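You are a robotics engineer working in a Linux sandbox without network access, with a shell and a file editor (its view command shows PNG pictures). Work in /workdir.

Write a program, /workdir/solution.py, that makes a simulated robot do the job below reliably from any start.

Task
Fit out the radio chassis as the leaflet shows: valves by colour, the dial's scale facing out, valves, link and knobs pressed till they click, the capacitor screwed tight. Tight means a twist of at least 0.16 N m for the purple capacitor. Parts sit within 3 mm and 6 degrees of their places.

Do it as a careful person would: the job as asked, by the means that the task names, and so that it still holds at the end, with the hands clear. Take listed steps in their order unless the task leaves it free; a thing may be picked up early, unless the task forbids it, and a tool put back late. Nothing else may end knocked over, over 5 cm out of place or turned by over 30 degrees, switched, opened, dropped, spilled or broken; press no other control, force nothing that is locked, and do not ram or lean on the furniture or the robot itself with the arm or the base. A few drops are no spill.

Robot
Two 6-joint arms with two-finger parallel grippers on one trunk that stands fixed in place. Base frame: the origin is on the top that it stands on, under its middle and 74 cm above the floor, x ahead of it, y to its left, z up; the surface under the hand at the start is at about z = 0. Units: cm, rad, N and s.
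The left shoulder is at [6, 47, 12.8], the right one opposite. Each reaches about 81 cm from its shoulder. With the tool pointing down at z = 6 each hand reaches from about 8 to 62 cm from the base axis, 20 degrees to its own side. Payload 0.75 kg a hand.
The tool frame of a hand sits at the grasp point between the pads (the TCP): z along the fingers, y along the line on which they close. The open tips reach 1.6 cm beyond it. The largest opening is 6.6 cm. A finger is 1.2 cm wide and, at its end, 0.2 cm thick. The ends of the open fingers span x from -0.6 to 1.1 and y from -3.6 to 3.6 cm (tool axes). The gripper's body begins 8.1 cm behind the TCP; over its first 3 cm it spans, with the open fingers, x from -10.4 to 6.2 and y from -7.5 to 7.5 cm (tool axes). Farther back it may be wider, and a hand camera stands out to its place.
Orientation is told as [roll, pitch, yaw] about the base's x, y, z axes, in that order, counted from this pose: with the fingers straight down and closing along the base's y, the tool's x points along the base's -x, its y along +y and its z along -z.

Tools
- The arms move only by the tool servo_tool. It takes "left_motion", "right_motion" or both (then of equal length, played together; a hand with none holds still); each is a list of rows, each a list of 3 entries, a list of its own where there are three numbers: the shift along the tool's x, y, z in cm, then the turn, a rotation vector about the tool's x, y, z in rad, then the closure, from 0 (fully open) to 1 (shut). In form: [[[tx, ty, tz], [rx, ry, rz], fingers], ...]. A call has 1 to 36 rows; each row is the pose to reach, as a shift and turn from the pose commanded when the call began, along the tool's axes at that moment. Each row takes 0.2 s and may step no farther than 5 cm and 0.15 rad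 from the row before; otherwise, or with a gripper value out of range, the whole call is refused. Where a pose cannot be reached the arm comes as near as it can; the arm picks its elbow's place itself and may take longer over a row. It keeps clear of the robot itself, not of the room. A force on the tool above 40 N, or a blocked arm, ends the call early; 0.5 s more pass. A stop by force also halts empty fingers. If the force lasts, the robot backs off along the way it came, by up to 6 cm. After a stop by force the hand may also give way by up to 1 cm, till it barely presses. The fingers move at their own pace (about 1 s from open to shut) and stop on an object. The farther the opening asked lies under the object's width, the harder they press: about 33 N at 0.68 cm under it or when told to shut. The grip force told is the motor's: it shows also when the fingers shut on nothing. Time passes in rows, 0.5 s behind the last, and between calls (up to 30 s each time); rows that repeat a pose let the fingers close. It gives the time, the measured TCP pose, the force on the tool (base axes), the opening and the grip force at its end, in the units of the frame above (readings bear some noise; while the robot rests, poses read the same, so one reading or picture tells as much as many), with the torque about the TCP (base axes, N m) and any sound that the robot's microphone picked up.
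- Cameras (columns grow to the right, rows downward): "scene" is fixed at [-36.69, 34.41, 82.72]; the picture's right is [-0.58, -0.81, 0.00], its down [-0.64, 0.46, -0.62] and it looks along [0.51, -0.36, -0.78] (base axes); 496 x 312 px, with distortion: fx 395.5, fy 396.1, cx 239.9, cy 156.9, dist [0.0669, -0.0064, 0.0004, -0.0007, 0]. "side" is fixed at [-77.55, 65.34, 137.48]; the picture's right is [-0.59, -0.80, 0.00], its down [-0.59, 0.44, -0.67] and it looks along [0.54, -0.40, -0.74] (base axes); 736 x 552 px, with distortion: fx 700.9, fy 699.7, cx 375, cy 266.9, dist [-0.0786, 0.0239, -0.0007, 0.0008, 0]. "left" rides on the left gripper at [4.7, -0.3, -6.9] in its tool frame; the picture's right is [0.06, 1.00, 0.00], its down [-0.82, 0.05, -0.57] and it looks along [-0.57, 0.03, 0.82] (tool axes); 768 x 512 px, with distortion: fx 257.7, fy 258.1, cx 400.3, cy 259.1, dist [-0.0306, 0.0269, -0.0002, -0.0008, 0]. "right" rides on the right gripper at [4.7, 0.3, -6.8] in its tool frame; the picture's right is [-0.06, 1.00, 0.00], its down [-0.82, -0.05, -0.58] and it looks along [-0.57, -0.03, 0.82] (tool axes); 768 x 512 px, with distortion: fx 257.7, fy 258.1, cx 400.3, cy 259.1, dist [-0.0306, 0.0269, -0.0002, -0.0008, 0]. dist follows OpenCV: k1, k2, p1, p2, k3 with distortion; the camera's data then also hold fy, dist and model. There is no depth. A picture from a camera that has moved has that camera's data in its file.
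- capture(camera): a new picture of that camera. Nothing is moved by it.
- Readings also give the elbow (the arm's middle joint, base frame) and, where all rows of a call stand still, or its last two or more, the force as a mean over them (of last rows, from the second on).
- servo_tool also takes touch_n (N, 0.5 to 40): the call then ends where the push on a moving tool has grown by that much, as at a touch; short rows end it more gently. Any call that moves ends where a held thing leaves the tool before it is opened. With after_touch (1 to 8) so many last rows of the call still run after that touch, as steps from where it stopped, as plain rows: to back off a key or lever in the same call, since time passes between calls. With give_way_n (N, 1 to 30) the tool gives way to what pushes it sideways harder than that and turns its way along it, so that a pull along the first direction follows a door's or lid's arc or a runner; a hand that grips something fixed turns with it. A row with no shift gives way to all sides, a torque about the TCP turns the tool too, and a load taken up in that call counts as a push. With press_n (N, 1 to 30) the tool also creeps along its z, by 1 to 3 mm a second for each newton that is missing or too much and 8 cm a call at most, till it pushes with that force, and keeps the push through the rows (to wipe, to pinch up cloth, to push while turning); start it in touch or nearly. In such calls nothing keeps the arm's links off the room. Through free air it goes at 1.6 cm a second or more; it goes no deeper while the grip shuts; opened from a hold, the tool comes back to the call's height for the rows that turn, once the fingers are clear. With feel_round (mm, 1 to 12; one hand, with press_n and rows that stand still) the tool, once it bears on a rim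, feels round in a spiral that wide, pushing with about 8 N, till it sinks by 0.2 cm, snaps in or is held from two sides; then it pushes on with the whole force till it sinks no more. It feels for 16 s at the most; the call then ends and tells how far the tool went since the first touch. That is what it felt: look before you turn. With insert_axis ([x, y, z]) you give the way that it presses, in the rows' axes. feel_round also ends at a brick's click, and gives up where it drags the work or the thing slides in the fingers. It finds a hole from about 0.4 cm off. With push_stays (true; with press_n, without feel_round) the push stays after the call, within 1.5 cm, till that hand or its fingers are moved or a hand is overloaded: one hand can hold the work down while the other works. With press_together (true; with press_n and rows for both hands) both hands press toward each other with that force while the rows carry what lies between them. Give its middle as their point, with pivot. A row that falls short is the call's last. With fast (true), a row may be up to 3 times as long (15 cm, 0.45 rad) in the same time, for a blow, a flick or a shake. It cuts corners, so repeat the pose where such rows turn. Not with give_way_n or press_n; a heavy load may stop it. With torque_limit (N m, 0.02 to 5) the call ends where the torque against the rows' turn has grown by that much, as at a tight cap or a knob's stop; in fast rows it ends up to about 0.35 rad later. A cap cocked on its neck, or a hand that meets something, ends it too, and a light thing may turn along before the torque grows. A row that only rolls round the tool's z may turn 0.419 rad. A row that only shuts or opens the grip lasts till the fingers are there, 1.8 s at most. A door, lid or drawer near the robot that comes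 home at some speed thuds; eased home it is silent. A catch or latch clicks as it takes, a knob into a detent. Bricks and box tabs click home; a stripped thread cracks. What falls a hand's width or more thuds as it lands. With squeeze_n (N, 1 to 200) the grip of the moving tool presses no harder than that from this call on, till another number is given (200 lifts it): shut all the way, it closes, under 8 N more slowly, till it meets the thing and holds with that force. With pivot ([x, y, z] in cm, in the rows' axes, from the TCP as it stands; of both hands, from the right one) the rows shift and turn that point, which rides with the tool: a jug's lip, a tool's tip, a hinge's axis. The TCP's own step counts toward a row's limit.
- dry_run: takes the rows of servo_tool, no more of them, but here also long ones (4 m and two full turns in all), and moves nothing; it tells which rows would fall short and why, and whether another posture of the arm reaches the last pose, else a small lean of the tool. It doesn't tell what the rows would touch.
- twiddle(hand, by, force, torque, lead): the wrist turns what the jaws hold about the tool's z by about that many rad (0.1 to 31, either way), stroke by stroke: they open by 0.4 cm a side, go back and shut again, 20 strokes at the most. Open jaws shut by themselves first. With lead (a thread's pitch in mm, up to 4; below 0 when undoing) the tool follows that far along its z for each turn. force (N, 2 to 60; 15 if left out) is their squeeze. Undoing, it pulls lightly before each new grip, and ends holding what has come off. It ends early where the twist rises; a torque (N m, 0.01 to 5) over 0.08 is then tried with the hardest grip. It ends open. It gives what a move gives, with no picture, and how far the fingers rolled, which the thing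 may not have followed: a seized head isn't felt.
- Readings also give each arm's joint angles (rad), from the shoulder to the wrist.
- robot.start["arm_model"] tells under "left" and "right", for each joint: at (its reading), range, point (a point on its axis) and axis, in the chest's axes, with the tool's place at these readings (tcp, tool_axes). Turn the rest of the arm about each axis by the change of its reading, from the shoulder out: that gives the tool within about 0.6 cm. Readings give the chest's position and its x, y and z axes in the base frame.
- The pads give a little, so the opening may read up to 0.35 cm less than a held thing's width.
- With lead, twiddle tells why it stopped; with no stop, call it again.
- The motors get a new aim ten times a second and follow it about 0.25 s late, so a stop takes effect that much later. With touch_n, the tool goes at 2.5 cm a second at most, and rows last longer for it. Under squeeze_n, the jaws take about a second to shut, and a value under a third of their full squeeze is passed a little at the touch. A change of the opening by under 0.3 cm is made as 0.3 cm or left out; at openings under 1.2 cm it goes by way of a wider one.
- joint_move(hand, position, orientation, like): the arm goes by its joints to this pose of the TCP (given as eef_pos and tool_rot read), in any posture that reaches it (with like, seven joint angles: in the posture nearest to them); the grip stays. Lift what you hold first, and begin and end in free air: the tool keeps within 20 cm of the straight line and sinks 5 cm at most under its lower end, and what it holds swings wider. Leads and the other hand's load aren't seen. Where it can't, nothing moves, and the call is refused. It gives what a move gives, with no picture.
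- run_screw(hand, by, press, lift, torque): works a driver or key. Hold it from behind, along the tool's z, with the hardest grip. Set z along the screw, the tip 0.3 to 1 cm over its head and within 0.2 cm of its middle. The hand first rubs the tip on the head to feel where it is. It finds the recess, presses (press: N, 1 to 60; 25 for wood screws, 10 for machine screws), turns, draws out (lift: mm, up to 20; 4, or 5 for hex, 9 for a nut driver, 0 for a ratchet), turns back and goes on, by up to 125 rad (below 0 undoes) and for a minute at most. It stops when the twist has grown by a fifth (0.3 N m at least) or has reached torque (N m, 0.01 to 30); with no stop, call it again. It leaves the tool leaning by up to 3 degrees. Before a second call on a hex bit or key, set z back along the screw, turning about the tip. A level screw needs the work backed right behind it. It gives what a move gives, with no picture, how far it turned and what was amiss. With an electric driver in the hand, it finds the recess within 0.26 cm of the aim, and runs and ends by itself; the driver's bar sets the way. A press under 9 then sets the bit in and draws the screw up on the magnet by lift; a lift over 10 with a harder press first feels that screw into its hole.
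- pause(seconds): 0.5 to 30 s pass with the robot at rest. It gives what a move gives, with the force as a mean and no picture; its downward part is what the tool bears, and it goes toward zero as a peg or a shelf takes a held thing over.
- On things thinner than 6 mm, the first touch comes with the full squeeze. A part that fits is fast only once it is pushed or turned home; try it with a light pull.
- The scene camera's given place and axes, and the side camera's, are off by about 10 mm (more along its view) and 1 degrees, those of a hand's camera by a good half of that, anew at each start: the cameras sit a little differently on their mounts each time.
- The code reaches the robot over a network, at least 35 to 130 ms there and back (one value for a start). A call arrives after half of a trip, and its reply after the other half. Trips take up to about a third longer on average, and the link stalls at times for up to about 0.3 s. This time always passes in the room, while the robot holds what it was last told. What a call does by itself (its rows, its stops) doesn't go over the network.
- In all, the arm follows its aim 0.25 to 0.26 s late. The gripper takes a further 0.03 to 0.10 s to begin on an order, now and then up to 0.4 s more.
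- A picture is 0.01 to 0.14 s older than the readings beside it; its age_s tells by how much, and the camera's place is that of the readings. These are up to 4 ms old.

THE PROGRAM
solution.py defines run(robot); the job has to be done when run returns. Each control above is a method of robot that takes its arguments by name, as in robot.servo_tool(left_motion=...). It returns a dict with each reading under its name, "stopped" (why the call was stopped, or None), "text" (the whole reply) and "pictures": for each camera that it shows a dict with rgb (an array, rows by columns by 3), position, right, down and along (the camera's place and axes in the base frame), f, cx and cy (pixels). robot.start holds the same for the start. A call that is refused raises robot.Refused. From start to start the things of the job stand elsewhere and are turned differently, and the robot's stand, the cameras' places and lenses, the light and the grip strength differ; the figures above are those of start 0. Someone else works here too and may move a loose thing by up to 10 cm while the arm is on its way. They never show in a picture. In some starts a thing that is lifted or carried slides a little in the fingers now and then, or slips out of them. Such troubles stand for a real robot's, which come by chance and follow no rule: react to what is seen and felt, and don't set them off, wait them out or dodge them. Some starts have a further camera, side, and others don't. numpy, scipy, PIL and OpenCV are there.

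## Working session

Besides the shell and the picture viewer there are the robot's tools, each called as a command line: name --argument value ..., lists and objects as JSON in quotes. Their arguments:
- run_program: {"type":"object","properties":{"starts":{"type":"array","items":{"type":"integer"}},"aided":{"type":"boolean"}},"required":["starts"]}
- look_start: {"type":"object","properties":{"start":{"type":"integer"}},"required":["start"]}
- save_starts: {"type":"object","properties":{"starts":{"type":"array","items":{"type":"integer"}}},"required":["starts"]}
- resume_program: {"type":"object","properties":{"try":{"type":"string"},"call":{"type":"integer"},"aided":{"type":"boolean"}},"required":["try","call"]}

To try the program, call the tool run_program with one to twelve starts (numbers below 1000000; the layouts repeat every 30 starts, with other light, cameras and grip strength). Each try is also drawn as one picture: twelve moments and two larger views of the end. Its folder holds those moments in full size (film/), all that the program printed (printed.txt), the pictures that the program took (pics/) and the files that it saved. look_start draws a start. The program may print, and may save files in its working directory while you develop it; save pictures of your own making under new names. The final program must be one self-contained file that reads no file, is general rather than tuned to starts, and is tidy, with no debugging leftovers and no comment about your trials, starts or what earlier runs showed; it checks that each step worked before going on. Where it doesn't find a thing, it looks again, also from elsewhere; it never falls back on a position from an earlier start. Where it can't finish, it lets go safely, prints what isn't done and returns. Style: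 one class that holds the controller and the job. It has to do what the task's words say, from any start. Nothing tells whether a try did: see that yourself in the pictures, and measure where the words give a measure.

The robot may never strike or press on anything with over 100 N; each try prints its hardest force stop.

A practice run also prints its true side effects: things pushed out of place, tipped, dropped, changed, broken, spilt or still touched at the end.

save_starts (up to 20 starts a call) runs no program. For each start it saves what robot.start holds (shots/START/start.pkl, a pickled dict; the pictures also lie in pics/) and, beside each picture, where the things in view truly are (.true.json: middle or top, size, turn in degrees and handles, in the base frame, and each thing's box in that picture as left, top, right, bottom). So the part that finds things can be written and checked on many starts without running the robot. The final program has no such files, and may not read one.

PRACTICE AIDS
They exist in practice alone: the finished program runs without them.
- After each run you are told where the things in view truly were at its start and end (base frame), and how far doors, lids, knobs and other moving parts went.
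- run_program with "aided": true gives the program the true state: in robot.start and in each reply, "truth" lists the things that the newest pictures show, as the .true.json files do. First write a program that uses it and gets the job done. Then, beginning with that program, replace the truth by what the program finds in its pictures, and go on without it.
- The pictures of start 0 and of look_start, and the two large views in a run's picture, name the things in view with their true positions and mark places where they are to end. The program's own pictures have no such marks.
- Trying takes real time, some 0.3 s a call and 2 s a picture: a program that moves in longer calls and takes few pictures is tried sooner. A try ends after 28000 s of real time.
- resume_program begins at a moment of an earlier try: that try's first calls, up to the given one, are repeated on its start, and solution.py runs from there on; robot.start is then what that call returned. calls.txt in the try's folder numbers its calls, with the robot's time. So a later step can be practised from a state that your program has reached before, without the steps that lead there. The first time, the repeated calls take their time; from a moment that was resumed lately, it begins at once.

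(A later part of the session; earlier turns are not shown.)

```bash
cd /workdir; cat dev/src/1head.py dev/src/2geo.py dev/src/3vis.py
```

```text
"""Fits out a radio chassis with two light arms and their hand cameras.

Lengths are in cm. Unless told otherwise, poses are 4x4 matrices in the chassis's frame: the
origin is on the table under its middle, x points to its back, y to its left and z up. A part's
own origin is the middle of its foot.
"""
import contextlib
import functools
import itertools
import re
from collections import namedtuple
from types import SimpleNamespace

import cv2
import numpy as np
from scipy.spatial.transform import Rotation

UP = np.array([0.0, 0.0, 1.0])
DOWN = np.diag([-1.0, 1.0, -1.0])          # the tool's axes with the fingers straight down
JOINTS = [0, 1, 3, 4, 5, 6]                # the readings that belong to real joints
STIFFNESS = np.array([70, 260, 265, 45, 115, 10]) * 100.0    # of the joints, N cm / rad
OPEN = 6.6
PLAY = 1.4                                 # how much wider than a part the fingers open for it
PAD, WRIST = (0.35, 0, 0.8), (0, 0, -20)   # in the tool's axes
REACH = 59.3                               # from shoulder to wrist, a little short of a straight arm
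LUMA = np.array([0.299, 0.587, 0.114])
# A finger's outline as its camera sees it (tool axes, y counted from the pad).
FINGER = np.array([[2.02, 2.89, -4.44], [0.91, 0.02, 1.65], [-0.09, -0.02, 1.55], [-3.5, 0.93, -7.51]])

DECK, ROUNDING = 4.2, 0.27                 # the deck's height, and the radius of its edges
SOCKETS = {"red": (0.4, 12.4), "yellow": (0.4, 6.2), "green": (0.4, 0.0), "blue": (0.4, -6.2),
           "white": (0.4, -12.4), "link": (6.8, -5.4)}
COILS = [(6.8, 13.0), (6.8, 6.6)]
STUD = (6.8, 0.4)
SPINDLES = [(-6.2, -3.0), (-6.2, -8.2), (-6.2, -13.4)]
SLOT = (-6.68, 8.0)
WIDE_VIEWS = [(27, 30), (22, 41), (15, 27), (6, 25)]         # for the left hand, in the base frame
CLOSE_VIEWS = [(15, 3), (27, 3), (27, 15), (15, 15), (15, 27), (27, 27), (27, 39), (15, 39)]
FREE_SPOTS = [(-3.3, -3.1), (-3.3, -9.3), (-3.3, 3.1)]       # on the deck, for passing a part to the other hand
VALVES = ("yellow", "green", "red", "white", "blue")        # in the order that leaves a hand the most room
# Colour steps are differences of log RGB, so that neither light nor colour cast changes them.
RING_STEPS = {"red": (-0.33, -0.95, -0.87), "yellow": (0.0, -0.17, -1.0), "green": (-0.82, -0.44, -0.73),
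              "blue": (-0.96, -0.51, 0.15), "white": (0.4, 0.43, 0.55), "link": (-1.2, -1.2, -1.1)}
# Paints are log RGB too, counted from the table's wood. Shiny ones show only where they face up.
PAINTS = {"metal": (0.55, 0.85, 1.08), "brass": (0.25, 0.22, -0.3), "cream": (0.8, 1.03, 1.2),
          "purple": (-0.25, -0.15, 0.75), "black": (-1.2, -1.05, -0.9), "copper": (-0.5, -1.2, -1.6),
          "hollow": (-1.9, -2.0, -1.9), "anode": (-0.58, -0.46, -0.28), "mica": (0.3, 0.55, 0.78),
          "scale": (0.75, 0.92, 0.85), "back": (-1.15, -1.2, -1.25), "strip": (0.4, -0.35, -0.25),
          "inside": (-1.15, -0.9, -0.65), "gleam": (0.1, -0.1, -0.42), "glow": (-1.0, -1.75, -1.8),
          "paper": (0.85, 1.1, 1.3), "red": (0.15, -0.78, -0.87), "yellow": (0.3, 0.3, -0.55),
          "green": (-0.7, 0.0, -0.33), "blue": (-0.85, -0.27, 0.45), "white": (0.25, 0.5, 0.7)}
SHINY = ("metal", "brass", "cream")
WOOD = np.array([4.51, 4.22, 3.91])
PROFILES = {"capacitor": [(0, 0, "metal"), (1.57, 0, "metal"), (1.6, 1.24, "purple"), (1.58, 5.52, "metal"),
                          (1.6, 5.73, "metal"), (1.41, 6.05, "metal"), (0, 6.05, None)],
            "link": [(0, 1.18, "black"), (1.24, 1.18, "black"), (1.24, 3.22, "black"), (1.04, 3.42, "black"),
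                     (0, 3.42, None)],
            "shield": [(0, 0, "hollow"), (1.85, 0, "copper"), (1.87, 6.5, None), (1.6, 6.57, "hollow"),
                       (0, 6.57, None)],
            "fallen shield": [(0, 0, "glow"), (1.85, 0, "gleam"), (1.85, 6.65, "glow"), (0, 6.65, None)],
            "knob": [(0, 0, "cream"), (1.46, 0, "cream"), (1.46, 1.84, "cream"), (0.79, 2.07, "brass"),
                     (0, 2.07, None)]}
# How a loose part is sought: by a paint, that paint's height, and the height of the part's foot on its stand.
SIGNS = {"dial": ("strip", 6.1, 0.6), "can": ("metal", 5.8, 0), "capacitor": ("purple", 3.5, 0),
         "knob": ("cream", 2, 0), "shield": ("hollow", 6, 0), "link": ("black", 2.5, 0.9),
         **{name: (name, 2.8, 0.9) for name in ("red", "yellow", "green", "blue", "white")}}
# Parts that can be told when they have fallen over: by which paint, and from what merit on.
FALLEN = {"can": ("metal", 0.9), "capacitor": ("purple", 0.9), "knob": ("cream", 0.75), "shield": ("gleam", 0.5),
          **{name: (name, 0.5) for name in VALVES}}
STEPS = [*(("can", place) for place in COILS), ("capacitor", STUD),
         *((name, SOCKETS[name]) for name in ("link", *VALVES)),
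         ("shield", SOCKETS["green"]), ("dial", SLOT), *(("knob", place) for place in SPINDLES)]
# The least rating of a part that has moved in the fingers, of one in plain view, and of one where it is expected.
SURE, SEEN, FAINT = 0.32, 0.27, 0.19
LEANING = np.array([[0.891, 0, 0.454, 0], [0, 1, 0, 0], [-0.454, 0, 0.891, 0], [0, 0, 0, 1]])      # the leaflet's face

# hold: where the pads take the part, above its foot; gap: the opening when it is held there;
# hover, spring and seat: the foot's height over its place, where its catch begins, and when home;
# turns: in how many ways round it may be taken and set.
Kind = namedtuple("Kind", "width length height hold gap hover spring seat turns leans")
SOME, MUCH = (0, 0.15, -0.15, 0.28, -0.28, 0.38, 0.46, -0.42), (0, -0.15, 0.2, -0.3, 0.4, -0.45, 0.55, -0.6, 0.65, 0.75)
STEEP = (0.8, 0.95, 1.1, 1.35, 1.57, -0.8, -0.92, -1.3, -1.57)       # for a part that lies on its side
KINDS = {"can": Kind(3.1, 3.1, 5.8, 4.2, 2.96, 9.7, None, 4.2, 4, SOME),
         "capacitor": Kind(3.2, 3.2, 6.0, 4.2, 3.08, 6.5, None, 4.8, 24, SOME),
         "link": Kind(2.5, 2.5, 3.4, 2.6, 2.35, 6.4, 5.05, 4.5, 24, SOME),
         "red": Kind(3.0, 3.0, 8.0, 4.2, 2.7, 6.4, 5.05, 4.5, 24, SOME),
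         "yellow": Kind(3.4, 3.4, 9.2, 4.2, 2.8, 6.4, 5.05, 4.5, 24, SOME),
         "green": Kind(3.0, 3.0, 7.4, 4.2, 2.7, 6.4, 5.05, 4.5, 24, SOME),
         "blue": Kind(3.0, 3.0, 8.8, 4.2, 2.7, 6.4, 5.05, 4.5, 24, SOME),
         "white": Kind(3.4, 3.4, 9.9, 4.2, 2.8, 6.4, 5.05, 4.5, 24, SOME),
         "shield": Kind(3.8, 3.8, 6.6, 4.7, 3.69, 12.5, None, 4.4, 24, SOME),
         "dial": Kind(0.4, 12.0, 5.5, 4.1, 0.27, 8.6, None, 4.2, 1, MUCH),
         "knob": Kind(2.9, 2.9, 2.0, 1.35, 2.7, 6.4, 5.2, 4.7, 24, MUCH)}


class Trouble(Exception):
    """A step did not work."""


def frame(place=(0, 0, 0), axes=np.eye(3)):
    pose = np.eye(4)
    pose[:3, :3], pose[:3, 3] = axes, place
    return pose


def spin(vector):
    return cv2.Rodrigues(np.asarray(vector, float))[0]


def step(six):
    return frame(six[:3], spin(six[3:]))


def six(pose):
    return np.r_[pose[:3, 3], Rotation.from_matrix(pose[:3, :3]).as_rotvec()]


def rigid(pose):
    """A pose without the rounding errors that build up in long products."""
    return step(six(pose))


def inverse(pose):
    return frame(-pose[:3, 3] @ pose[:3, :3], pose[:3, :3].T)


def apply(pose, points):
    return np.asarray(points, float) @ pose[:3, :3].T + pose[:3, 3]


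def shifted(pose, shift):
    return frame(shift) @ pose


def upright(x, y, z, yaw=0.0):
    return frame((x, y, z), spin((0, 0, yaw)))


def tool(place, yaw=0.0, lean=0.0):
    """A tool pose. With a positive lean the fingers point ahead and the camera is on the low side."""
    return frame(place, spin((0, 0, yaw)) @ spin((0, -lean, 0)) @ DOWN)


def heading(pose):
    return np.arctan2(-pose[0, 1], pose[1, 1])


def lying(pose):
    return bool(pose[2, 2] < 0.5)


def grid(*axes):
    return np.stack(np.meshgrid(*axes, indexing="ij"), -1).reshape(-1, len(axes))


# Outlines are rows of: point (3), direction (3), colour step from right to left (3), weight.

def edges(points, directions, colour=None, weight=1.0):
    rows = np.empty((len(points), 10))
    rows[:, :3], rows[:, 3:6], rows[:, 9] = points, directions, weight
    rows[:, 6:9] = np.nan if colour is None else colour
    return rows


def circle(centre, radius, count, colour=None, weight=1.0):
    angle = np.arange(count) * 2 * np.pi / count
    out = np.c_[np.cos(angle), np.sin(angle), 0 * angle]
    return edges(np.asarray(centre) + radius * out, np.cross(UP, out), colour, weight)


def line(start, end, count, colour=None, weight=1.0):
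    start, way = np.asarray(start, float), np.subtract(end, start)
    along = (np.arange(count)[:, None] + 1) / (count + 1)
    return edges(start + along * way, way / np.linalg.norm(way), colour, weight)


def chassis_outline(eye):
    rows = []
    for name, place in SOCKETS.items():
        ring = circle((*place, DECK + 0.2), 2.35, 48, RING_STEPS[name], 0.3 if name == "yellow" else 1)
        ring[:, 2] -= 0.2 * (((ring[:, :2] - place) * (eye[:2] - ring[:, :2])).sum(1) > 0)
        top = ring[:, :3] + (eye - ring[:, :3]) * 1.4 / (eye[2] - DECK)
        rows.append(ring[np.linalg.norm(top[:, :2] - place, axis=1) > 1.65])
    rows.append(circle((*STUD, DECK + 0.2), 1.19, 24, (-1.2, -1.5, -1.7)))
    corners = np.array([[1, 1, 1], [-1, 1, 1], [-1, -1, 1], [1, -1, 1]]) * (np.array([9.5, 16, DECK]) - ROUNDING)
    for ends in np.stack([corners, np.roll(corners, -1, 0)], 1):
        rim = np.cross(ends[1] - ends[0], eye - ends[0])
        if rim[2] > 0:
            rows.append(line(*(ends + ROUNDING * rim / np.linalg.norm(rim)), 24, (0.65, 0.9, 1.05)))
    rows += [circle((*place, DECK + 0.25), 0.73, 10, (-0.25, -0.45, -1.0), 0.3) for place in SPINDLES]
    return np.vstack(rows)


def finger_outline(gap):
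    rows = []
    for side in (1, -1):
        corners = ((FINGER + (0, gap / 2, 0)) * (1, side, 1))[::side]
        for start, end in zip(corners, corners[1:]):
            rows.append(line(start, end, 4 + int(3 * np.linalg.norm(end - start)), (-1.3, -1.2, -1.1)))
    return np.vstack(rows)


def develop(shot):
    """A picture without lens distortion, ready for measuring."""
    focal = np.array([shot["f"], shot.get("fy", shot["f"])])
    centre = np.array([shot["cx"], shot["cy"]])
    matrix = np.array([[focal[0], 0, centre[0]], [0, focal[1], centre[1]], [0, 0, 1]])
    height, width = shot["rgb"].shape[:2]
    across, down = cv2.initUndistortRectifyMap(matrix, np.array(shot.get("dist", [0] * 5), float), None,
                                               matrix, (width, height), cv2.CV_32FC1)
    rgb = cv2.remap(np.ascontiguousarray(shot["rgb"]), across, down, cv2.INTER_CUBIC)
    left, _, right = np.linalg.svd(np.array([shot["right"], shot["down"], shot["along"]]).T)
    clear = (across > 2) & (across < width - 3) & (down > 2) & (down < height - 3)
    rgb = cv2.GaussianBlur(rgb.astype(np.float32), (0, 0), 0.7)
    logs = np.log(rgb + 8) - WOOD.astype(np.float32)
    wood = logs[clear & (logs.std(2) < 0.1) & (abs(logs[..., 1]) < 0.7)]
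    return SimpleNamespace(rgb=rgb, logs=logs - wood.sum(0) / np.float32(len(wood) + 10000), focal=focal, centre=centre,
                           clear=clear.astype(np.uint8), told=frame(shot["position"], left @ right))


def pixels(picture, points):
    """Where points given in the camera's axes lie in its picture."""
    return points[..., :2] / np.maximum(points[..., 2:], 0.3) * picture.focal + picture.centre


def sample(image, where):
    flat = np.clip(where, -9, 4000).astype(np.float32).reshape(-1, 2)
    padded = np.concatenate([flat, np.zeros((-len(flat) % 1024 + 1024, 2), np.float32)]).reshape(-1, 1024, 2)
    values = cv2.remap(image, padded, None, cv2.INTER_LINEAR).reshape(-1, *image.shape[2:])
    return values[:len(flat)].reshape(*where.shape[:-1], *image.shape[2:])


def find_edges(picture, pose, rows, reach):
    """Seeks each outline point across its edge. pose leads into the camera's axes."""
    at = pixels(picture, apply(pose, rows[:, :3]))
    along = pixels(picture, apply(pose, rows[:, :3] + 0.01 * rows[:, 3:6])) - at
    along /= np.linalg.norm(along, axis=1, keepdims=True) + 1e-12
    across = np.c_[along[:, 1], -along[:, 0]]
    offsets = np.arange(-reach - 2, reach + 2.01, 0.5)
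    probes = at[:, None] + offsets[:, None] * across[:, None]
    values = sum(sample(picture.rgb, probes + k * along[:, None]) for k in (-1, 0, 1)) / 3
    logs, wide = np.log(values + 8), values[:, 8:] - values[:, :-8]
    slope = ((values[:, 5:-3] - values[:, 3:-5]) * wide).sum(2) / np.sqrt(3 * (wide ** 2).sum(2) + 1e-6)
    wanted = rows[:, None, 6:9]
    miss = np.linalg.norm(logs[:, 8:] - logs[:, :-8] - wanted, axis=2) / np.linalg.norm(wanted, axis=2)
    near = np.exp(-0.5 * (offsets[4:-4] / reach) ** 2)
    merit = slope * np.clip(2 * (0.85 - np.nan_to_num(miss)), 0, 1) * near
    merit = merit[:, 1:-1] * (slope[:, 1:-1] >= slope[:, 2:]) * (slope[:, 1:-1] >= slope[:, :-2])
    index, best = np.arange(len(rows)), merit.argmax(1)
    before, peak, after = (slope[index, best + k] for k in range(3))
    fine = np.clip(0.5 * (before - after) / np.minimum(before - 2 * peak + after, -1e-6), -1, 1)
    found = at + (offsets[best + 5] + 0.5 * fine)[:, None] * across
    seen = sample(picture.clear, at) > 0
    return found, across, seen, seen & (merit[index, best] > 2.0) & (sample(picture.clear, found) > 0)


def fit_outline(picture, outline, pose_of, spread, reaches=(6, 4, 3, 2, 2)):
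    """Fits the parameters of pose_of (thing to camera), each expected within its spread of zero."""
    spread = np.asarray(spread, float)
    values = np.zeros(len(spread))
    for reach in reaches:
        rows = outline(inverse(pose_of(values))[:3, 3])
        found, across, seen, good = find_edges(picture, pose_of(values), rows, reach)

        def misses(at):
            return ((pixels(picture, apply(pose_of(at), rows[:, :3])) - found) * across).sum(1)

        slopes = np.array([misses(values + 1e-4 * e) - misses(values) for e in np.eye(len(values))]).T / 1e-4
        for _ in range(6):
            miss = misses(values)
            weight = good * rows[:, 9] / (1 + (miss / max(reach / 4, 0.6)) ** 2) ** 2
            information = slopes.T @ (weight[:, None] * slopes)
            values = values - np.linalg.solve(information + np.diag(spread ** -2),
                                              slopes.T @ (weight * miss) + values / spread ** 2)
    hits = good & (abs(misses(values)) < 1)
    return SimpleNamespace(values=values, information=information, hits=int(hits.sum()),
                           share=hits.sum() / max(seen.sum(), 1))
```

```bash
cd /workdir; cat dev/src/3w_look.py dev/src/4solid.py
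```

```text
# A look is a thing's edges: outline rows, and for the face on either side its normal and its paint.
Look = namedtuple("Look", "rows normals colours least sharp")


def body(plan, profile, pose=np.eye(4), pitch=0.4):
    """The edges of a shape whose plan is scaled by a profile of (radius, height, paint of the next face)."""
    corners = apply(pose, [np.c_[radius * plan, np.full(len(plan), z)] for radius, z, _ in profile])
    ahead = np.roll(corners, -1, 1)
    normals = np.cross(ahead[:-1] - corners[1:], ahead[1:] - corners[:-1])
    normals /= np.linalg.norm(normals, axis=2, keepdims=True)
    found = []
    for i, k in np.ndindex(normals.shape[:2]):
        for end, faces in ((ahead[i, k], [(i, k), (i - 1, k)]), (corners[i + 1, k], [(i, k - 1), (i, k)])):
            length = np.linalg.norm(end - corners[i, k])
            if length > 0.05 and faces[1][0] >= 0:
                sides, paints = [normals[face] for face in faces], [profile[j][2] for j, _ in faces]
                colours = [PAINTS.get(paint, (0, 0, 0)) for paint in paints]
                least = [2 if paint is None else 0.5 if paint in SHINY else -2 for paint in paints]
                sharp = paints[0] != paints[1] or sides[0] @ sides[1] < 0.5
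                found += [(row, sides, colours, least, sharp)
                          for row in line(corners[i, k], end, max(1, int(length / pitch)))]
    return found


@functools.cache
def look_of(name, fallen):
    disc, square = circle((0, 0, 0), 1.005, 24)[:, :2], np.array([[1, 1], [-1, 1], [-1, -1], [1, -1]])
    if name == "can":
        box = [(0, 0, "inside"), (1.38, 0, None), (1.52, 0, "metal"), (1.52, 5.79, "metal"), (0, 5.79, None)]
        found = body(square, box) + body(disc[::2], [(1, 5.93, "metal"), (0.41, 5.93, "brass"), (0, 5.93, None)])
    elif name == "dial":
        plate = body(square * (2.75, 5.98), [(0, -0.19, "scale"), (1, -0.19, None), (1, 0.19, "back"), (0, 0.19, None)],
                     frame((0, 0, 2.75), spin((0, np.pi / 2, 0))), 0.3)
        strip = [(0, 5.05, None), (1, 5.05, "strip"), (1, 5.53, "strip"), (0, 5.53, None)]
        found = ([edge for edge in plate if edge[0][2] > 1.5 and abs(edge[0][1]) > 5.25]
                 + [edge for edge in body(square * (0.237, 5.25), strip) if abs(edge[0][1]) < 5.24]
                 + [edge for edge in body(square * (0.237, 5.25), strip, pitch=0.05)
                    if abs(edge[0][1]) > 5.24 and edge[0][2] > 5.52])
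    elif name == "leaflet":
        found = body(square * (15, 21), [(0, -0.1, None), (1, -0.1, None), (1, 0, "paper"), (0, 0, None)],
                     LEANING @ frame((0, 0, 15), spin((0, -np.pi / 2, 0))), 1.5)
    elif name in VALVES:
        top, bulge = KINDS[name].height, KINDS[name].width > 3.2
        found = body(disc, [(0, 1.26, name if fallen else None), (1.47, 1.26, name), (1.47, 3.04, None)], pitch=0.19)
        for radius, low, high, paint in ((0.99, 4.08, 4.09, "mica"), (0.64, 4.08, top - 1.48, "anode"),
                                         (0.97, top - 1.48, top - 1.47, "mica")):
            found += body(disc[::2] * 1.02, [(0, low, None), (radius, low, paint), (radius, high, None)], pitch=0.5)
        cap = [(0, top - 0.65), (0.89, top - 0.65), (0.75, top - 0.35), (0.4, top - 0.15), (0, top - 0.1)]
        glass = ([(1.71, 0.717 * top), (1.09, top - 1.32), (1.09, top - 0.45), (0.88, top - 0.06)] if bulge
                 else [(1.39, top - 0.47), (1.03, top - 0.22)])
        for profile in (cap, [(1.32, 3.04), *glass, (0, top)]):
            found += body(disc, [(*corner, None) for corner in profile], pitch=0.8)
    else:
        found = body(disc, PROFILES.get("fallen " * fallen + name, PROFILES[name]))
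    look = Look(*map(np.array, zip(*found)))
    return look._replace(colours=look.colours + 0.5 * (fallen and name in VALVES))      # light falls on its side


def shown(look, eye):
    """For each edge that shows from eye, which of its two faces are turned that way."""
    faces = ((eye - look.rows[:, :3])[:, None] * look.normals).sum(2) > 0
    return faces & ((faces[:, 0] != faces[:, 1]) | look.sharp)[:, None]


def unlike(picture, points, colours):
    """How far the picture is from the given colours at points in the camera's axes; shade counts less than hue."""
    off = sample(picture.logs, pixels(picture, points)) - colours
    shade = off.mean(-1)
    return 0.5 * (((off ** 2).sum(-1) - 3 * shade ** 2) / 0.25 ** 2 + (shade / 0.55) ** 2)


def probes(picture, rows, into, shifts):
    """Outline points in the camera's axes for each shift, which are in view, and a pixel's step to their left."""
    points = apply(into, rows[:, :3])
    left = np.cross(rows[:, 3:6] @ into[:3, :3].T, points)
    left *= points[:, 2:] / picture.focal[0] / np.linalg.norm(left, axis=1, keepdims=True)
    points = points + (shifts @ picture.pose[:3, :3])[:, None]
    return points, sample(picture.clear, pixels(picture, points)) * (points[..., 2] > 1), left


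def match(picture, name, pose, shifts, depth=3):
    """For each shift of pose: how well the paints end at the outline, summed, and the count of its points in view."""
    look, into = look_of(name, lying(pose)), inverse(picture.pose) @ pose
    row, side = np.nonzero(shown(look, inverse(into)[:3, 3]) & (look.normals @ pose[2, :3] > look.least))
    points, seen, left = probes(picture, look.rows[row], into, shifts)
    inward, colours = depth * left * (1 - 2 * side)[:, None], np.float32(look.colours[row, side])
    inside, outside = unlike(picture, points + inward, colours), unlike(picture, points - inward, colours)
    return (np.exp(-np.minimum(inside, outside)) * np.tanh(2 * (outside - inside)) * seen).sum(1), seen.sum(1)


def contrast(picture, name, pose, shifts):
    """For each shift of pose: how crisp an edge the picture has along the outline, whatever its colours."""
    look, into = look_of(name, lying(pose)), inverse(picture.pose) @ pose
    points, seen, left = probes(picture, look.rows[shown(look, inverse(into)[:3, 3]).any(1)], into, shifts)
    at = pixels(picture, points)
    across = pixels(picture, points + 1.5 * left) - at
    steps = [np.linalg.norm(sample(picture.logs, at + way) - sample(picture.logs, at - way), axis=2)
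             for way in (across, across[..., ::-1] * (1, -1))]
    return ((steps[0] - steps[1]) / (steps[0] + steps[1] + 0.12) * seen).sum(1), seen.sum(1)


def search(pictures, name, rests, key, pitch, area):
    """Tries a look in each of its rests all over an area, wherever the paint of key shows at the height of key.

    Yields the best matches in turn."""
    xs, ys = (np.arange(low, high, pitch) for low, high in area)
    places = grid(xs, ys, [0])

    def widened(values, by):
        return cv2.dilate(values.reshape(len(xs), -1), np.ones((by, by))).ravel()

    hope = np.zeros(len(places))
    for picture in pictures:
        at = apply(inverse(picture.pose), places + key[1] * UP)
        hope += (unlike(picture, at, np.float32(PAINTS[key[0]])) < 0.7) * sample(picture.clear, pixels(picture, at))
    hopeful = np.flatnonzero(widened(hope, 5))
    tiles = places[hopeful, :2] // (16 * pitch) @ (1, 1000)
    total, count = np.zeros((2, len(rests), len(places)), np.float32)
    for picture, (k, rest) in itertools.product(pictures, enumerate(rests)):
        gain = np.zeros(len(places), np.float32)
        for tile in np.unique(tiles[np.linalg.norm(places[hopeful, :2] - picture.pose[:2, 3], axis=1) < 36]):
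            some = hopeful[tiles == tile]
            middle = places[some].mean(0)
            gain[some], points = match(picture, name, shifted(rest, middle), places[some] - middle, 2 + 4 * pitch)
            count[k, some] += points
        total[k] += widened(gain, 3) if pitch < 0.5 else gain
    scores = total / (count + 30) * (count > 0)
    for _ in range(8):
        k, best = np.unravel_index(scores.argmax(), scores.shape)
        yield scores[k, best], shifted(rests[k], places[best])
        scores[:, np.linalg.norm(places - places[best], axis=1) < 2.7] = 0


def in_view(picture, name, pose):
    """What share of a part lies in the free field of a picture."""
    points = apply(inverse(picture.pose) @ pose, part_points(name))
    return (sample(picture.clear, pixels(picture, points)) * (points[:, 2] > 1)).mean()


def rate(picture, name, pose, shifts=np.zeros((1, 3))):
    """For each shift of pose: how well a look matches the picture, from 0 to 1."""
    gain, count = np.add(match(picture, name, pose, shifts), np.multiply(2, contrast(picture, name, pose, shifts)))
    return gain / (count.max() + 24)


def locate(picture, name, pose, pivot, spread, shifts, turns=((0, 0, 0),), margin=0.0):
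    """Fits a look near pose or, if that is better by margin, near the best of some shifts and turns.

    These and spread are in pivot's axes. Gives the pose and its rating."""
    look, reaches = look_of(name, lying(pose)), (5, 4, 3, 2)
    if name == "dial":
        picture, reaches = SimpleNamespace(**{**vars(picture), "clear": picture.whole}), (8, 6, *reaches)

    def posed(values):
        return pivot @ step(values) @ inverse(pivot) @ pose

    def fitted(start):
        fit = fit_outline(picture, lambda eye: look.rows[shown(look, eye).any(1)],
                          lambda values: inverse(picture.pose) @ posed(start + values), spread, reaches)
        return posed(start + fit.values), rate(picture, name, posed(start + fit.values))[0]

    coarse = np.array([rate(picture, name, posed((0, 0, 0, *turn)), shifts @ pivot[:3, :3].T) for turn in turns])
    turn, shift = np.unravel_index(coarse.argmax(), coarse.shape)
    near, far = fitted(np.zeros(6)), fitted(np.r_[shifts[shift], turns[turn]])
    return far if far[1] > near[1] + margin else near


def relocate(picture, name, pose, reach):
    """Seeks a part that stands or lies within reach of pose. Gives its pose and its rating."""
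    round_ = KINDS[name].turns > 4 and pose[2, 2] > 0.9
    for pitch, yaw in ((reach / 9, 0.09), (0.06, 0.03)):
        steps = np.arange(-9, 10) * pitch
        pivot = frame(apply(pose, KINDS[name].height / 2 * UP), spin((0, 0, heading(pose))))
        pose, rating = locate(picture, name, pose, pivot, [0.3, 0.3, 0.12, 1e-5, 1e-5, 1e-5 if round_ else 0.05],
                              grid(steps, steps, [0]), grid([0], [0], [0] if round_ else np.arange(-2, 3) * yaw))
    return pose, rating


# A block with its foot at pose; its upright edges are rounded by radius, and all edges by bevel.
Solid = namedtuple("Solid", "pose size radius bevel", defaults=(0.0, 0.0))


def block(x, y, size):
    return Solid(upright(x, y, 0), size)


def post(x, y, width, height):
    return Solid(upright(x, y, 0), (width, width, height), width / 2)


def part_solid(name, pose):
    kind = KINDS[name]
    radius, bevel = kind.width / 2 * (kind.turns > 4), 1.45 * (name in VALVES)
    return Solid(pose, (kind.width, kind.length, kind.height), radius, bevel)


def on_its_side(name, x, y, z, yaw):
    """The pose of a part that lies on a top with its head toward yaw and its paint about x and y."""
    kind = KINDS[name]
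    laid = upright(x, y, z + kind.width / 2, yaw) @ step((0, 0, 0, 0, np.pi / 2, 0))
    return laid @ frame(-min(kind.height / 2, 2.2) * UP)


def end_for_end(name, pose):
    """The pose in which a part fills the same room with its top and foot exchanged."""
    return pose @ frame(KINDS[name].height * UP, spin((np.pi, 0, 0)))


def chassis_solids():
    return [block(0, 0, (19, 32, DECK + 0.2)), block(6.8, -12, (4.6, 6.4, 9.2)), post(*STUD, 1.2, 5.8),
            *(post(*place, 3.2, 5.65) for place in SOCKETS.values()), *(post(*place, 2.4, 9.0) for place in COILS),
            *(post(*place, 1.2, 5.8) for place in SPINDLES),
            *(block(SLOT[0], SLOT[1] + end, (1.3, 1.4, 7.0)) for end in (-5.9, 5.9))]


def distances(points, solids):
    """For each set of points (sets, points, 3), its least distance to each solid; negative inside."""
    least = np.full((len(points), len(solids)), 9.0)
    low, high = points.min(1), points.max(1)
    for k, (pose, size, radius, bevel) in enumerate(solids):
        middle, half = apply(pose, size[2] / 2 * UP), np.array(size) / 2
        span = abs(pose[:3, :3]) @ half + 2.5
        near = ((low < middle + span) & (high > middle - span)).all(1)
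        out = abs((points[near] - middle) @ pose[:3, :3]) - half + (radius, radius, bevel)
        plan = np.hypot(*np.maximum(out[..., :2], 0).T).T + np.minimum(out[..., :2].max(-1), 0) - radius + bevel
        gaps = np.hypot(np.maximum(plan, 0), np.maximum(out[..., 2], 0)) + np.minimum(np.maximum(plan, out[..., 2]), 0)
        least[near, k] = gaps.min(1) - bevel
    return least


def hand_points(gap):
    """Points on the gripper's surface, in the tool's axes."""
    points = []
    for back, side in itertools.product((0, 0.7, 1.5, 2.4, 3.4, 4.5, 5.7, 7, 8.3), (1, -1)):
        outer = gap / 2 + min(0.25 + 0.42 * back, 2.8)
        across = np.linspace(-0.2 - 0.36 * back, 0.95 + 0.22 * back, 3)
        points += [(x, side * y, 1.6 - back) for x in across for y in (outer, gap / 2)]
    around = np.arange(8) * np.pi / 4
    return np.vstack([points, grid((-2.4, 0, 2.4), np.linspace(-7.5, 7.5, 9), (-8.1,)),
                      grid(np.linspace(-10.4, -4, 4), (-2.5, 0, 2.5), (-8.1,)), grid((-10.4,), (-2.5, 2.5), (-11,)),
                      *(grid((x,), (-2.1, 0, 2.1), (z,)) for x, z in ((4.7, -6.9), (6.4, -5.7), (7.7, -7.6))),
                      *(np.c_[4.5 * np.cos(around), 4.5 * np.sin(around), np.full(8, z)] for z in (-13, -18, -23))])


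def part_points(name):
    """Points on a part's surface, in its own axes."""
    kind = KINDS[name]
    if kind.turns > 4:
        plan = circle((0, 0, 0), kind.width / 2, 8)[:, :3]
    else:
        along = np.linspace(-0.5, 0.5, 2 + int(kind.length / 1.6)) * kind.length
        plan = grid((-kind.width / 2, kind.width / 2), along, [0])
    return np.vstack([plan + share * kind.height * UP for share in (0, 0.5, 1)])


def attitude(pose, shoulder):
    """A tool pose as its place, its fingers' tilt, and its yaw from the line that leads out from the shoulder."""
    tilt = np.cross(-UP, pose[:3, 2]) / np.sinc(np.arccos(np.clip(-pose[2, 2], -1, 1)) / np.pi)
    ahead, out = (spin(-tilt) @ pose[:3, :3] @ DOWN)[:, 0], pose[:3, 3] - shoulder
    return np.r_[pose[:3, 3], tilt[:2], np.angle(complex(*ahead[:2]) / complex(*out[:2]))]


def from_attitude(values, shoulder):
    yaw = values[5] + np.arctan2(values[1] - shoulder[1], values[0] - shoulder[0])
    return frame(values[:3], spin((*values[3:5], 0)) @ spin((0, 0, yaw)) @ DOWN)
```

```bash
cd /workdir; cat dev/src/5arm.py dev/src/6plan.py
```

```text
class RadioFitter:
    def __init__(self, robot):
        self.robot = robot
        self.state = robot.start
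        self.base = frame((-20, 0, 0))      # the robot's base; set when the chassis is found
        self.arms = {hand: self.new_arm(hand) for hand in ("right", "left")}
        self.parts = []                     # each with name, pose and fitted
        self.fixtures = {}                  # solids that were found by looking
        self.clicked = False

    # ---- the arms' model

    def new_arm(self, hand):
        start = self.robot.start
        model, chest = start["arm_model"][hand], np.array(start["chest position"])
        axes = np.array(model["axis"])[JOINTS]
        left, _, right = np.linalg.svd(np.array(model["tool_axes"]).T)
        arm = SimpleNamespace(hand=hand, side=1 if hand == "left" else -1, at=np.array(model["at"])[JOINTS],
                              axes=axes / np.linalg.norm(axes, axis=1, keepdims=True),
                              points=np.array(model["point"])[JOINTS] + chest,
                              limits=np.array(model["range"])[JOINTS],
                              tcp=frame(np.array(model["tcp"]) + chest, left @ right),
                              errors=np.zeros(12), camera_shift=np.zeros(6), sightings=[], setbacks=[],
                              local=np.eye(4), lead=np.zeros(6), closure=0.0, post=None,
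                              part=None, held=None, taken=None, jolted=False)
        arm.mount = inverse(self.read_pose(arm)) @ develop(start["pictures"][hand]).told
        return arm

    def other(self, arm):
        return self.arms["left" if arm.hand == "right" else "right"]

    def read_pose(self, arm):
        axes = Rotation.from_euler("xyz", self.state[arm.hand + "_tool_rot"]).as_matrix() @ DOWN
        return frame(self.state[arm.hand + "_eef_pos"], axes)

    def joints(self, arm, pose=None):
        """Joint angles that give the pose as read, which is told more finely than they are, or a pose close to it."""
        read = np.array(self.state[arm.hand + "_joint angles"])[JOINTS]
        angles = self.solve(arm, self.read_pose(arm) if pose is None else pose, read)
        return read if angles is None or abs(angles - read)[2] > 0.03 else angles

    def forward(self, arm, angles):
        """The tool's pose in the base frame, its Jacobian, and the joints' places."""
        pose, axes, points = np.eye(4), [], []
        for axis, point, angle in zip(arm.axes, arm.points, angles - arm.at):
            axes.append(pose[:3, :3] @ axis)
            points.append(apply(pose, point))
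            turn = spin(axis * angle)
            pose = pose @ frame(point - turn @ point, turn)
        pose, axes, points = pose @ arm.tcp, np.array(axes), np.array(points)
        return pose, np.r_[np.cross(axes, pose[:3, 3] - points).T, axes.T], points

    def solve(self, arm, goal, angles):
        """Joint angles for a pose in the base frame, or None."""
        for _ in range(25):
            pose, jacobian, _ = self.forward(arm, angles)
            miss = np.r_[goal[:3, 3] - pose[:3, 3], cv2.Rodrigues(goal[:3, :3] @ pose[:3, :3].T)[0].ravel()]
            change = np.linalg.lstsq(jacobian, miss, rcond=1e-5)[0]
            angles = angles + change / max(1, abs(change).max() / 0.5)
            if abs(change).max() < 2e-4:
                return angles
        return None

    def bend(self, arm, angles, errors):
        """How far the true joints lie from their readings: a fixed offset and a sag under gravity."""
        _, jacobian, points = self.forward(arm, angles)
        lever = np.cross(points[5] - points, -UP) * jacobian[3:].T / 30
        return errors[:6] + lever.sum(1) * np.array([0, errors[6], errors[7], 0, errors[8], 0])

    def true_pose(self, arm, angles, errors=None):
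        errors = arm.errors if errors is None else errors
        bent = self.forward(arm, angles + self.bend(arm, angles, errors))[0]
        return arm.local @ shifted(self.base @ bent, errors[9:])

    def where(self, arm):
        return self.true_pose(arm, self.joints(arm))

    def shoulder(self, arm):
        return apply(self.base, arm.points[1]) + arm.errors[9:]

    def angles_for(self, arm, goal, near=None):
        """The joint readings at which the tool truly is at goal, or None if it is out of reach."""
        goal = inverse(self.base) @ shifted(inverse(arm.local) @ goal, -arm.errors[9:])
        if near is None:
            out = goal[:2, 3] - arm.points[0][:2]
            swing = np.arctan2(out[1], out[0]) * arm.axes[0][2]
            roll = swing - heading(goal) * arm.axes[0][2]
            near = np.array([swing, 0.2, 1.4, 0, 1.5, (roll + np.pi) % (2 * np.pi) - np.pi])
        angles = self.solve(arm, goal, near)
        if angles is None:
            return None
        angles = angles - self.bend(arm, angles, arm.errors)
        return angles if ((angles > arm.limits[:, 0] + 0.03) & (angles < arm.limits[:, 1] - 0.03)).all() else None

    def angles_near(self, arm, goal, near):
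        angles = self.angles_for(arm, goal, near)
        if angles is None:
            raise Trouble("the way is out of reach")
        return angles

    # ---- moving

    def call(self, name, **arguments):
        reply = getattr(self.robot, name)(**arguments)
        if "left_eef_pos" in reply:
            self.state = reply
        for sound in re.findall("snap|pop", str(reply.get("heard"))):
            self.clicked = sound == "snap"
        return reply

    def gap(self, arm):
        return self.state[arm.hand + "_finger_gap"]

    def slack(self, arm, angles):
        """How far a joint's command must lead it to overcome friction, and to bear the arm's weight."""
        points = self.forward(arm, angles)[2]
        out = np.linalg.norm((points[5] - points[1])[:2]) - 30
        return (np.array([2.5, 9.3 + 0.28 * out, 8.7, 3.5, 3.5, 3.0]) * 1e-3,
                np.array([0, -9 - 0.55 * out, -7, 0, -1.5, 0]) * 1e-3)

    def command(self, arm, aims, **options):
        """Sends the joints' aims, row by row, as poses of the tool."""
        before = self.joints(arm)
        origin = previous = self.forward(arm, before + arm.lead + self.slack(arm, before)[1])[0]
        rows = []
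        for aim in aims:
            pose = self.forward(arm, aim + self.slack(arm, aim)[1])[0]
            way = six(inverse(previous) @ pose)
            parts = int(max(np.linalg.norm(way[:3]) / 4.3, np.linalg.norm(way[3:]) / 0.145)) + 1
            rows += [previous @ step(way * (k + 1) / parts) for k in range(parts)]
            previous = pose
        while rows:
            count = next((k for k, pose in enumerate(rows[:36])
                          if np.linalg.norm(six(inverse(origin) @ pose)[3:]) > 2.8), 36)
            batch, rows = rows[:count], rows[count:]
            motion = [[way[:3].tolist(), way[3:].tolist(), arm.closure]
                      for way in (six(inverse(origin) @ pose) for pose in batch)]
            reply = self.call("servo_tool", **{arm.hand + "_motion": motion}, **options)
            origin = batch[-1]
            if reply["stopped"]:
                arm.lead = -self.slack(arm, self.joints(arm))[1]
                return reply
        arm.lead = aims[-1] - self.joints(arm)
        return reply

    def play(self, arm, path, free=True, **options):
        """Follows joint angles, leading each joint that has to move by its friction."""
        last = self.joints(arm)
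        sense, aims = np.clip(arm.lead / self.slack(arm, last)[0], -1, 1), []
        for angles in path:
            moving = abs(angles - last) > 8e-4
            sense, last = np.where(moving, np.sign(angles - last), sense), np.where(moving, angles, last)
            band = self.slack(arm, last)[0]
            aims.append(last + sense * band)
        reply = self.command(arm, aims, **options)
        if free:
            arm.lead = np.clip(arm.lead, -band, band)
        return reply

    def push(self, arm, pose, force, at):
        """Presses down on a point with the tool at pose, by winding up the soft joints."""
        angles = self.angles_near(arm, pose, self.joints(arm))
        load = self.load(arm, angles, -force * UP, at)
        aim = angles + load + np.clip(load / 0.003, -1, 1) * self.slack(arm, angles)[0]
        return self.command(arm, [(self.joints(arm) + arm.lead + aim) / 2, aim])

    def rest(self, arm):
        """Takes the load off the joints without moving the tool."""
        angles = self.joints(arm)
        return self.command(arm, [angles + arm.lead / 2, angles + 0.4 * np.clip(arm.lead, -0.01, 0.01)])

    def load(self, arm, angles, force, at):
        """How far the joints must be led for the tool to exert a force at a point."""
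        jacobian = self.forward(arm, angles)[1]
        lever = at - self.true_pose(arm, angles)[:3, 3]
        return np.r_[force, np.cross(lever, force)] @ jacobian / STIFFNESS

    def straight(self, arm, start, goal, angles, stride):
        way = np.r_[goal[:3, 3] - start[:3, 3], six(goal @ inverse(start))[3:]]
        count = int(max(np.linalg.norm(way[:3]) / stride, np.linalg.norm(way[3:]) / 0.1)) + 1
        path = []
        for share in np.arange(1, count + 1) / count:
            pose = frame(start[:3, 3] + share * way[:3], spin(share * way[3:]) @ start[:3, :3])
            angles = self.angles_near(arm, pose, angles)
            path.append(angles)
        return path

    def move(self, arm, *goals, stride=1.5, **options):
        """Goes through the goals on straight lines."""
        start, path = self.where(arm), [self.joints(arm)]
        for goal in goals:
            path += self.straight(arm, start, goal, path[-1], stride)
            start = goal
        return self.play(arm, path[1:], **options)

    def settle(self, arm, goal, within=0.07, tries=4):
        for _ in range(tries):
            miss = six(inverse(goal) @ self.where(arm))
            if np.linalg.norm(miss[:2]) < within and abs(miss[2]) < 2 * within and abs(miss[3:]).max() < within / 6:
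                return
            self.move(arm, goal)

    def grip(self, arm, gap, **options):
        arm.closure = float(np.clip(1 - gap / OPEN, 0, 1))
        aim = self.joints(arm) + arm.lead
        stopped = self.call("servo_tool", **{arm.hand + "_motion": [[[0, 0, 0], [0, 0, 0], arm.closure]] * 2},
                            **options)["stopped"]
        arm.lead = -self.slack(arm, aim)[1] if stopped else aim - self.joints(arm)

    # ---- planning

    def solids(self, without=None):
        """All that a hand must keep clear of."""
        x, y = self.base[:2, 3]
        own = [post(x, y, 10.6, 6.5), post(x, y, 7.6, 13),
               Solid(frame((x, y, 10), spin((0, -0.35, 0))), (5, 5, 50), 2.5)]
        for arm in self.arms.values():
            own += [post(*self.shoulder(arm)[:2], 20, 2), post(*self.shoulder(arm)[:2], 13, 16)]
        return [Solid(upright(0, 0, -9), (300, 300, 9)), *chassis_solids(), *own, *self.fixtures.values(),
                *(part_solid(part.name, part.pose) for part in self.parts if part is not without)]

    def headroom(self, arm, pose):
        """How far the tool can rise before the arm is stretched out; negative if it is out of reach."""
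        out = apply(pose, WRIST) - self.shoulder(arm)
        return np.sqrt(max(REACH ** 2 - out[0] ** 2 - out[1] ** 2, 0)) - out[2]

    def route(self, arm, start, goal, angles, body, solids):
        """Joint angles for a way up, across and down that is as low as the things around allow, or None."""
        shoulder = self.shoulder(arm)
        first, last = attitude(start, shoulder), attitude(goal, shoulder)
        count = int(max(np.linalg.norm((last - first)[:3]) / 2.5, abs(last - first)[3:].max() / 0.11)) + 2
        stages = np.linspace(first, last, count)
        out = stages[:, :2] - shoulder[:2]
        radius = np.linalg.norm(out, axis=1, keepdims=True)
        stages[:, :2] = shoulder[:2] + out * np.maximum(1, min(radius[0], radius[-1]) / radius)
        level = [from_attitude(stage, shoulder) for stage in stages]
        room = np.array([self.headroom(arm, pose) for pose in level])
        points, best = np.array([apply(pose, body) for pose in level]), (0.4, None)
        for height in np.arange(stages[:, 2].min(), 32, 1.5):
            rises = np.maximum(np.minimum(height - stages[:, 2], room), 0)
            clear = distances(points + rises[:, None, None] * UP, solids).min()
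            if clear > best[0] + 0.05:
                best = (clear, rises)
            if clear > 1.6:
                break
        if best[1] is None:
            return None
        poses = [shifted(pose, rise * UP) for pose, rise in zip(level, best[1])]
        poses, path = [start, poses[0], *poses, poses[-1], goal], [angles]
        try:
            for here, there in zip(poses, poses[1:]):
                path += self.straight(arm, here, there, path[-1], 3)
        except Trouble:
            return None
        return path[1:]

    def passes(self, arm, path):
        """Asks the robot whether it can follow a path without meeting itself."""
        origin = inverse(self.read_pose(arm))
        ways = [six(origin @ self.forward(arm, angles)[0]) for angles in path[::-1][::len(path) // 30 + 1][::-1]]
        motion = [[way[:3].tolist(), way[3:].tolist(), arm.closure] for way in ways]
        return "every row is in reach" in self.call("dry_run", **{arm.hand + "_motion": motion})

    def body(self, arm):
        points = hand_points(self.gap(arm))
        return points if arm.part is None else np.vstack([points, apply(arm.held, part_points(arm.part.name))])

    def travel(self, arm, goal):
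        """Takes the hand, with what it holds, over everything to goal."""
        arm.local, arm.post = np.eye(4), None
        if self.joints(arm)[2] < 0.4:       # no way can be planned from a straight elbow
            self.play(arm, [self.joints(arm) + (0, -0.15, 0.3, 0, -0.15, 0)])
        path = self.route(arm, self.where(arm), goal, self.joints(arm), self.body(arm), self.solids(arm.part))
        if path is None:
            raise Trouble("there is no free way")
        stopped = self.play(arm, path)["stopped"]
        if stopped or np.linalg.norm((self.where(arm) - goal)[:3, 3]) > 1.5:
            raise Trouble(stopped or "the arm did not get there")

    def park(self, arm):
        if arm.post == "watching" and self.other(arm).part is None:
            self.park(self.other(arm))
        if arm.post != "parked":
            self.travel(arm, self.base @ tool((24, arm.side * 44, 24)))
            arm.post = "parked"

    def watch(self, arm):
        """Has a free hand face the dial's place, since the hand that holds the dial sees it only edgewise."""
        with contextlib.suppress(Trouble):
            self.grip(arm, OPEN)
            self.travel(arm, tool((-22, SLOT[1] + 9 * arm.side, 11), -0.5 * arm.side, 0.55))
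            arm.post = "watching"

    def grasps(self, part, final):
        """The tool's poses in a part's axes at which it can be held, each with its cost."""
        name, kind = part.name, KINDS[part.name]
        if name == "capacitor" and final:
            yield 0, tool((0, 0, kind.hold + PAD[2]))
            return
        for lean, yaw in itertools.product(STEEP if lying(part.pose) else kind.leans,
                                           (np.pi / 2, -np.pi / 2) if name == "dial" else (0,)):
            cost = abs(lean) * (6 if lean < 0 and name != "knob" else 1.5) + 4 * lean ** 2 + 3 * (yaw < 0)
            grasp = tool((0, -np.sign(yaw), kind.hold), yaw, lean) @ inverse(frame(PAD))
            yield 4 + 3 * final if lying(part.pose) else cost, grasp

    def stations(self, arm, name, pose, grasp, rise, solids, seated):
        """The ways round in which a hand can come down on a part at pose, each with its cost."""
        kind, found = KINDS[name], []
        turned = [pose @ upright(0, 0, 0, 2 * np.pi * k / kind.turns) for k in range(kind.turns)]
        if name == "shield" and lying(pose):        # its ends are alike
            turned += [end_for_end(name, each) for each in turned]
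        turned = [each for each in turned if self.headroom(arm, each @ grasp) > rise
                  and abs((each @ grasp)[2, 1]) < 0.13 and (each @ grasp)[2, 2] < -0.4]
        if not turned:
            return []
        body = hand_points(kind.width + PLAY)
        swept = np.vstack([apply(grasp, body) + lift * UP for lift in np.arange(0, rise, 2.5)])
        for each, clear in zip(turned, distances(np.array([apply(each, swept) for each in turned]), solids)):
            angles = self.angles_for(arm, each @ grasp) if clear.min() > 0.25 else None
            if angles is not None and abs(angles[5]) < 2.85:
                stretch = np.linalg.norm(apply(each @ grasp, WRIST) + rise * UP - self.shoulder(arm))
                cost = (3 * np.maximum(1.5 - clear[1:], 0) ** 2).sum() + (max(stretch - 53, 0) / 4) ** 2
                cost += 0.5 * abs(angles[3]) + 0.1 * abs(angles[5])
                cost += 20 * max(0.6 - angles[4], 0) * (grasp[2, 2] > -0.72)
                for setback in arm.setbacks:
                    cost += 3 * np.exp(-((six(inverse(setback) @ each @ grasp) / np.repeat((8, 0.4), 3)) ** 2).sum())
                if seated:
                    hovering = shifted(each @ grasp, (kind.hover - kind.seat) * UP)
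                    cost += 2 * max(1 - self.marks_in_view(arm, hovering, kind.gap) / 90, 0)
                found.append(SimpleNamespace(cost=cost, pose=each, angles=angles, failures=0))
        return found

    def plans(self, part, seat, final=True):
        """The ways for one hand to bring a part to a seat, cheapest first."""
        kind, others, plans = KINDS[part.name], self.solids(part), []
        lift, hover = max(kind.height - kind.hold + 3, 5), kind.hover if final else seat[2, 3] + 2.8
        for arm, (cost, grasp) in itertools.product(self.arms.values(), self.grasps(part, final)):
            if plans and cost > min(plan.cost for plan in plans) + 3:
                continue
            picks = self.stations(arm, part.name, part.pose, grasp, lift, others, False)
            places = picks and self.stations(arm, part.name, seat, grasp, max(hover - seat[2, 3], lift), others, True)
            plans += [SimpleNamespace(cost=cost + pick.cost + place.cost, arm=arm, part=part, grasp=grasp, lift=lift,
                                      pick=pick, place=place, hover=hover, final=final)
                      for pick, place in itertools.product(picks, places)]
        return sorted(plans, key=lambda plan: plan.cost)

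    def feasible(self, plan, margin):
        """Tries a plan's whole way in thought, a margin beyond the part, and marks the end of it that fails."""
        arm, part, grasp, seat = plan.arm, plan.part, plan.grasp, plan.place.pose
        if plan.pick.failures > 2 or plan.place.failures > 2:
            return False
        self.park(self.other(arm))
        above = shifted(plan.pick.pose @ grasp, plan.lift * UP)
        hand = hand_points(KINDS[part.name].width + PLAY)
        there = self.route(arm, self.where(arm), above, self.joints(arm), hand, self.solids())
        inward = (self.shoulder(arm) - above[:3, 3]) * (1, 1, 0)
        inward /= np.linalg.norm(inward)
        beyond = self.angles_for(arm, shifted(plan.pick.pose @ grasp, margin * (0.5 * inward - UP)))
        if there is None or beyond is None or not self.passes(arm, there + [beyond]):
            plan.pick.failures += 3
            return False
        laden = np.vstack([hand, apply(inverse(grasp), part_points(part.name))])
        over = shifted(seat @ grasp, (plan.hover - seat[2, 3]) * UP)
        back = self.route(arm, above, over, there[-1], laden, self.solids(part))
        plan.pick.failures += 1
        plan.place.failures += 1
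        return back is not None and self.passes(arm, there + back + [plan.place.angles])

    def spots(self, part, laid):
        """Free places where a part can be stood for a new grip or, if it lies, be laid another way round."""
        table = grid((-6, 2, 10), np.sign(part.pose[1, 3]) * np.array([22, 29, 36])) if lying(part.pose) else []
        if laid:
            spots = [on_its_side(part.name, x, y, 0, yaw) for x, y in table for yaw in np.arange(6) * np.pi / 3]
        else:
            spots = ([upright(x, y, DECK) for x, y in FREE_SPOTS if part.name in ("can", "capacitor")]
                     + [upright(x, y, 0) for x, y in table])
        points, others = part_points(part.name), self.solids(part)
        return [spot for spot in spots if distances(apply(spot, points)[None] + UP, others).min() > 0.5]

    def detours(self, part, seat, laid):
        """Plans that bring a part to a spot, each with the cost of going on from there."""
        was, plans = part.pose, []
        for spot in self.spots(part, laid):
            part.pose = spot
            onward = self.plans(part, seat)
            if not onward and lying(was):
                onward = self.plans(part, upright(*spot[:2, 3], 0) if laid else spot, False)
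            part.pose = was
            for plan in onward and self.plans(part, spot, False):
                plan.cost += onward[0].cost + (1.5 if onward[0].final else 6)
                plans.append(plan)
        return plans

    def options(self, parts, seat):
        """Plans from best to worst: straight to the seat or, if that is awkward, to a spot for a new grip."""
        plans = sorted((plan for part in parts for plan in self.plans(part, seat)), key=lambda plan: plan.cost)
        yield from (plan for plan in plans if plan.cost <= 3)
        plans = [plan for plan in plans if plan.cost > 3]
        for laid in (False, True):
            plans += [plan for part in parts for plan in self.detours(part, seat, laid)]
            yield from sorted(plans, key=lambda plan: plan.cost)
            plans = []

    def choose(self, name, seat):
        """The best plan that works for a loose part of a kind."""
        parts = [part for part in self.parts if part.name == name and not part.fitted]
        for margin in (1.2, 0):
            for plan in self.options(parts, seat):
                if self.feasible(plan, margin):
                    plan.pick, plan.seat = plan.pick.pose, plan.place.pose
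                    return plan
        for part in parts:
            self.lose(part)
        raise Trouble(f"no hand can bring the {name} to its place" if parts else f"no {name} is in sight")
```

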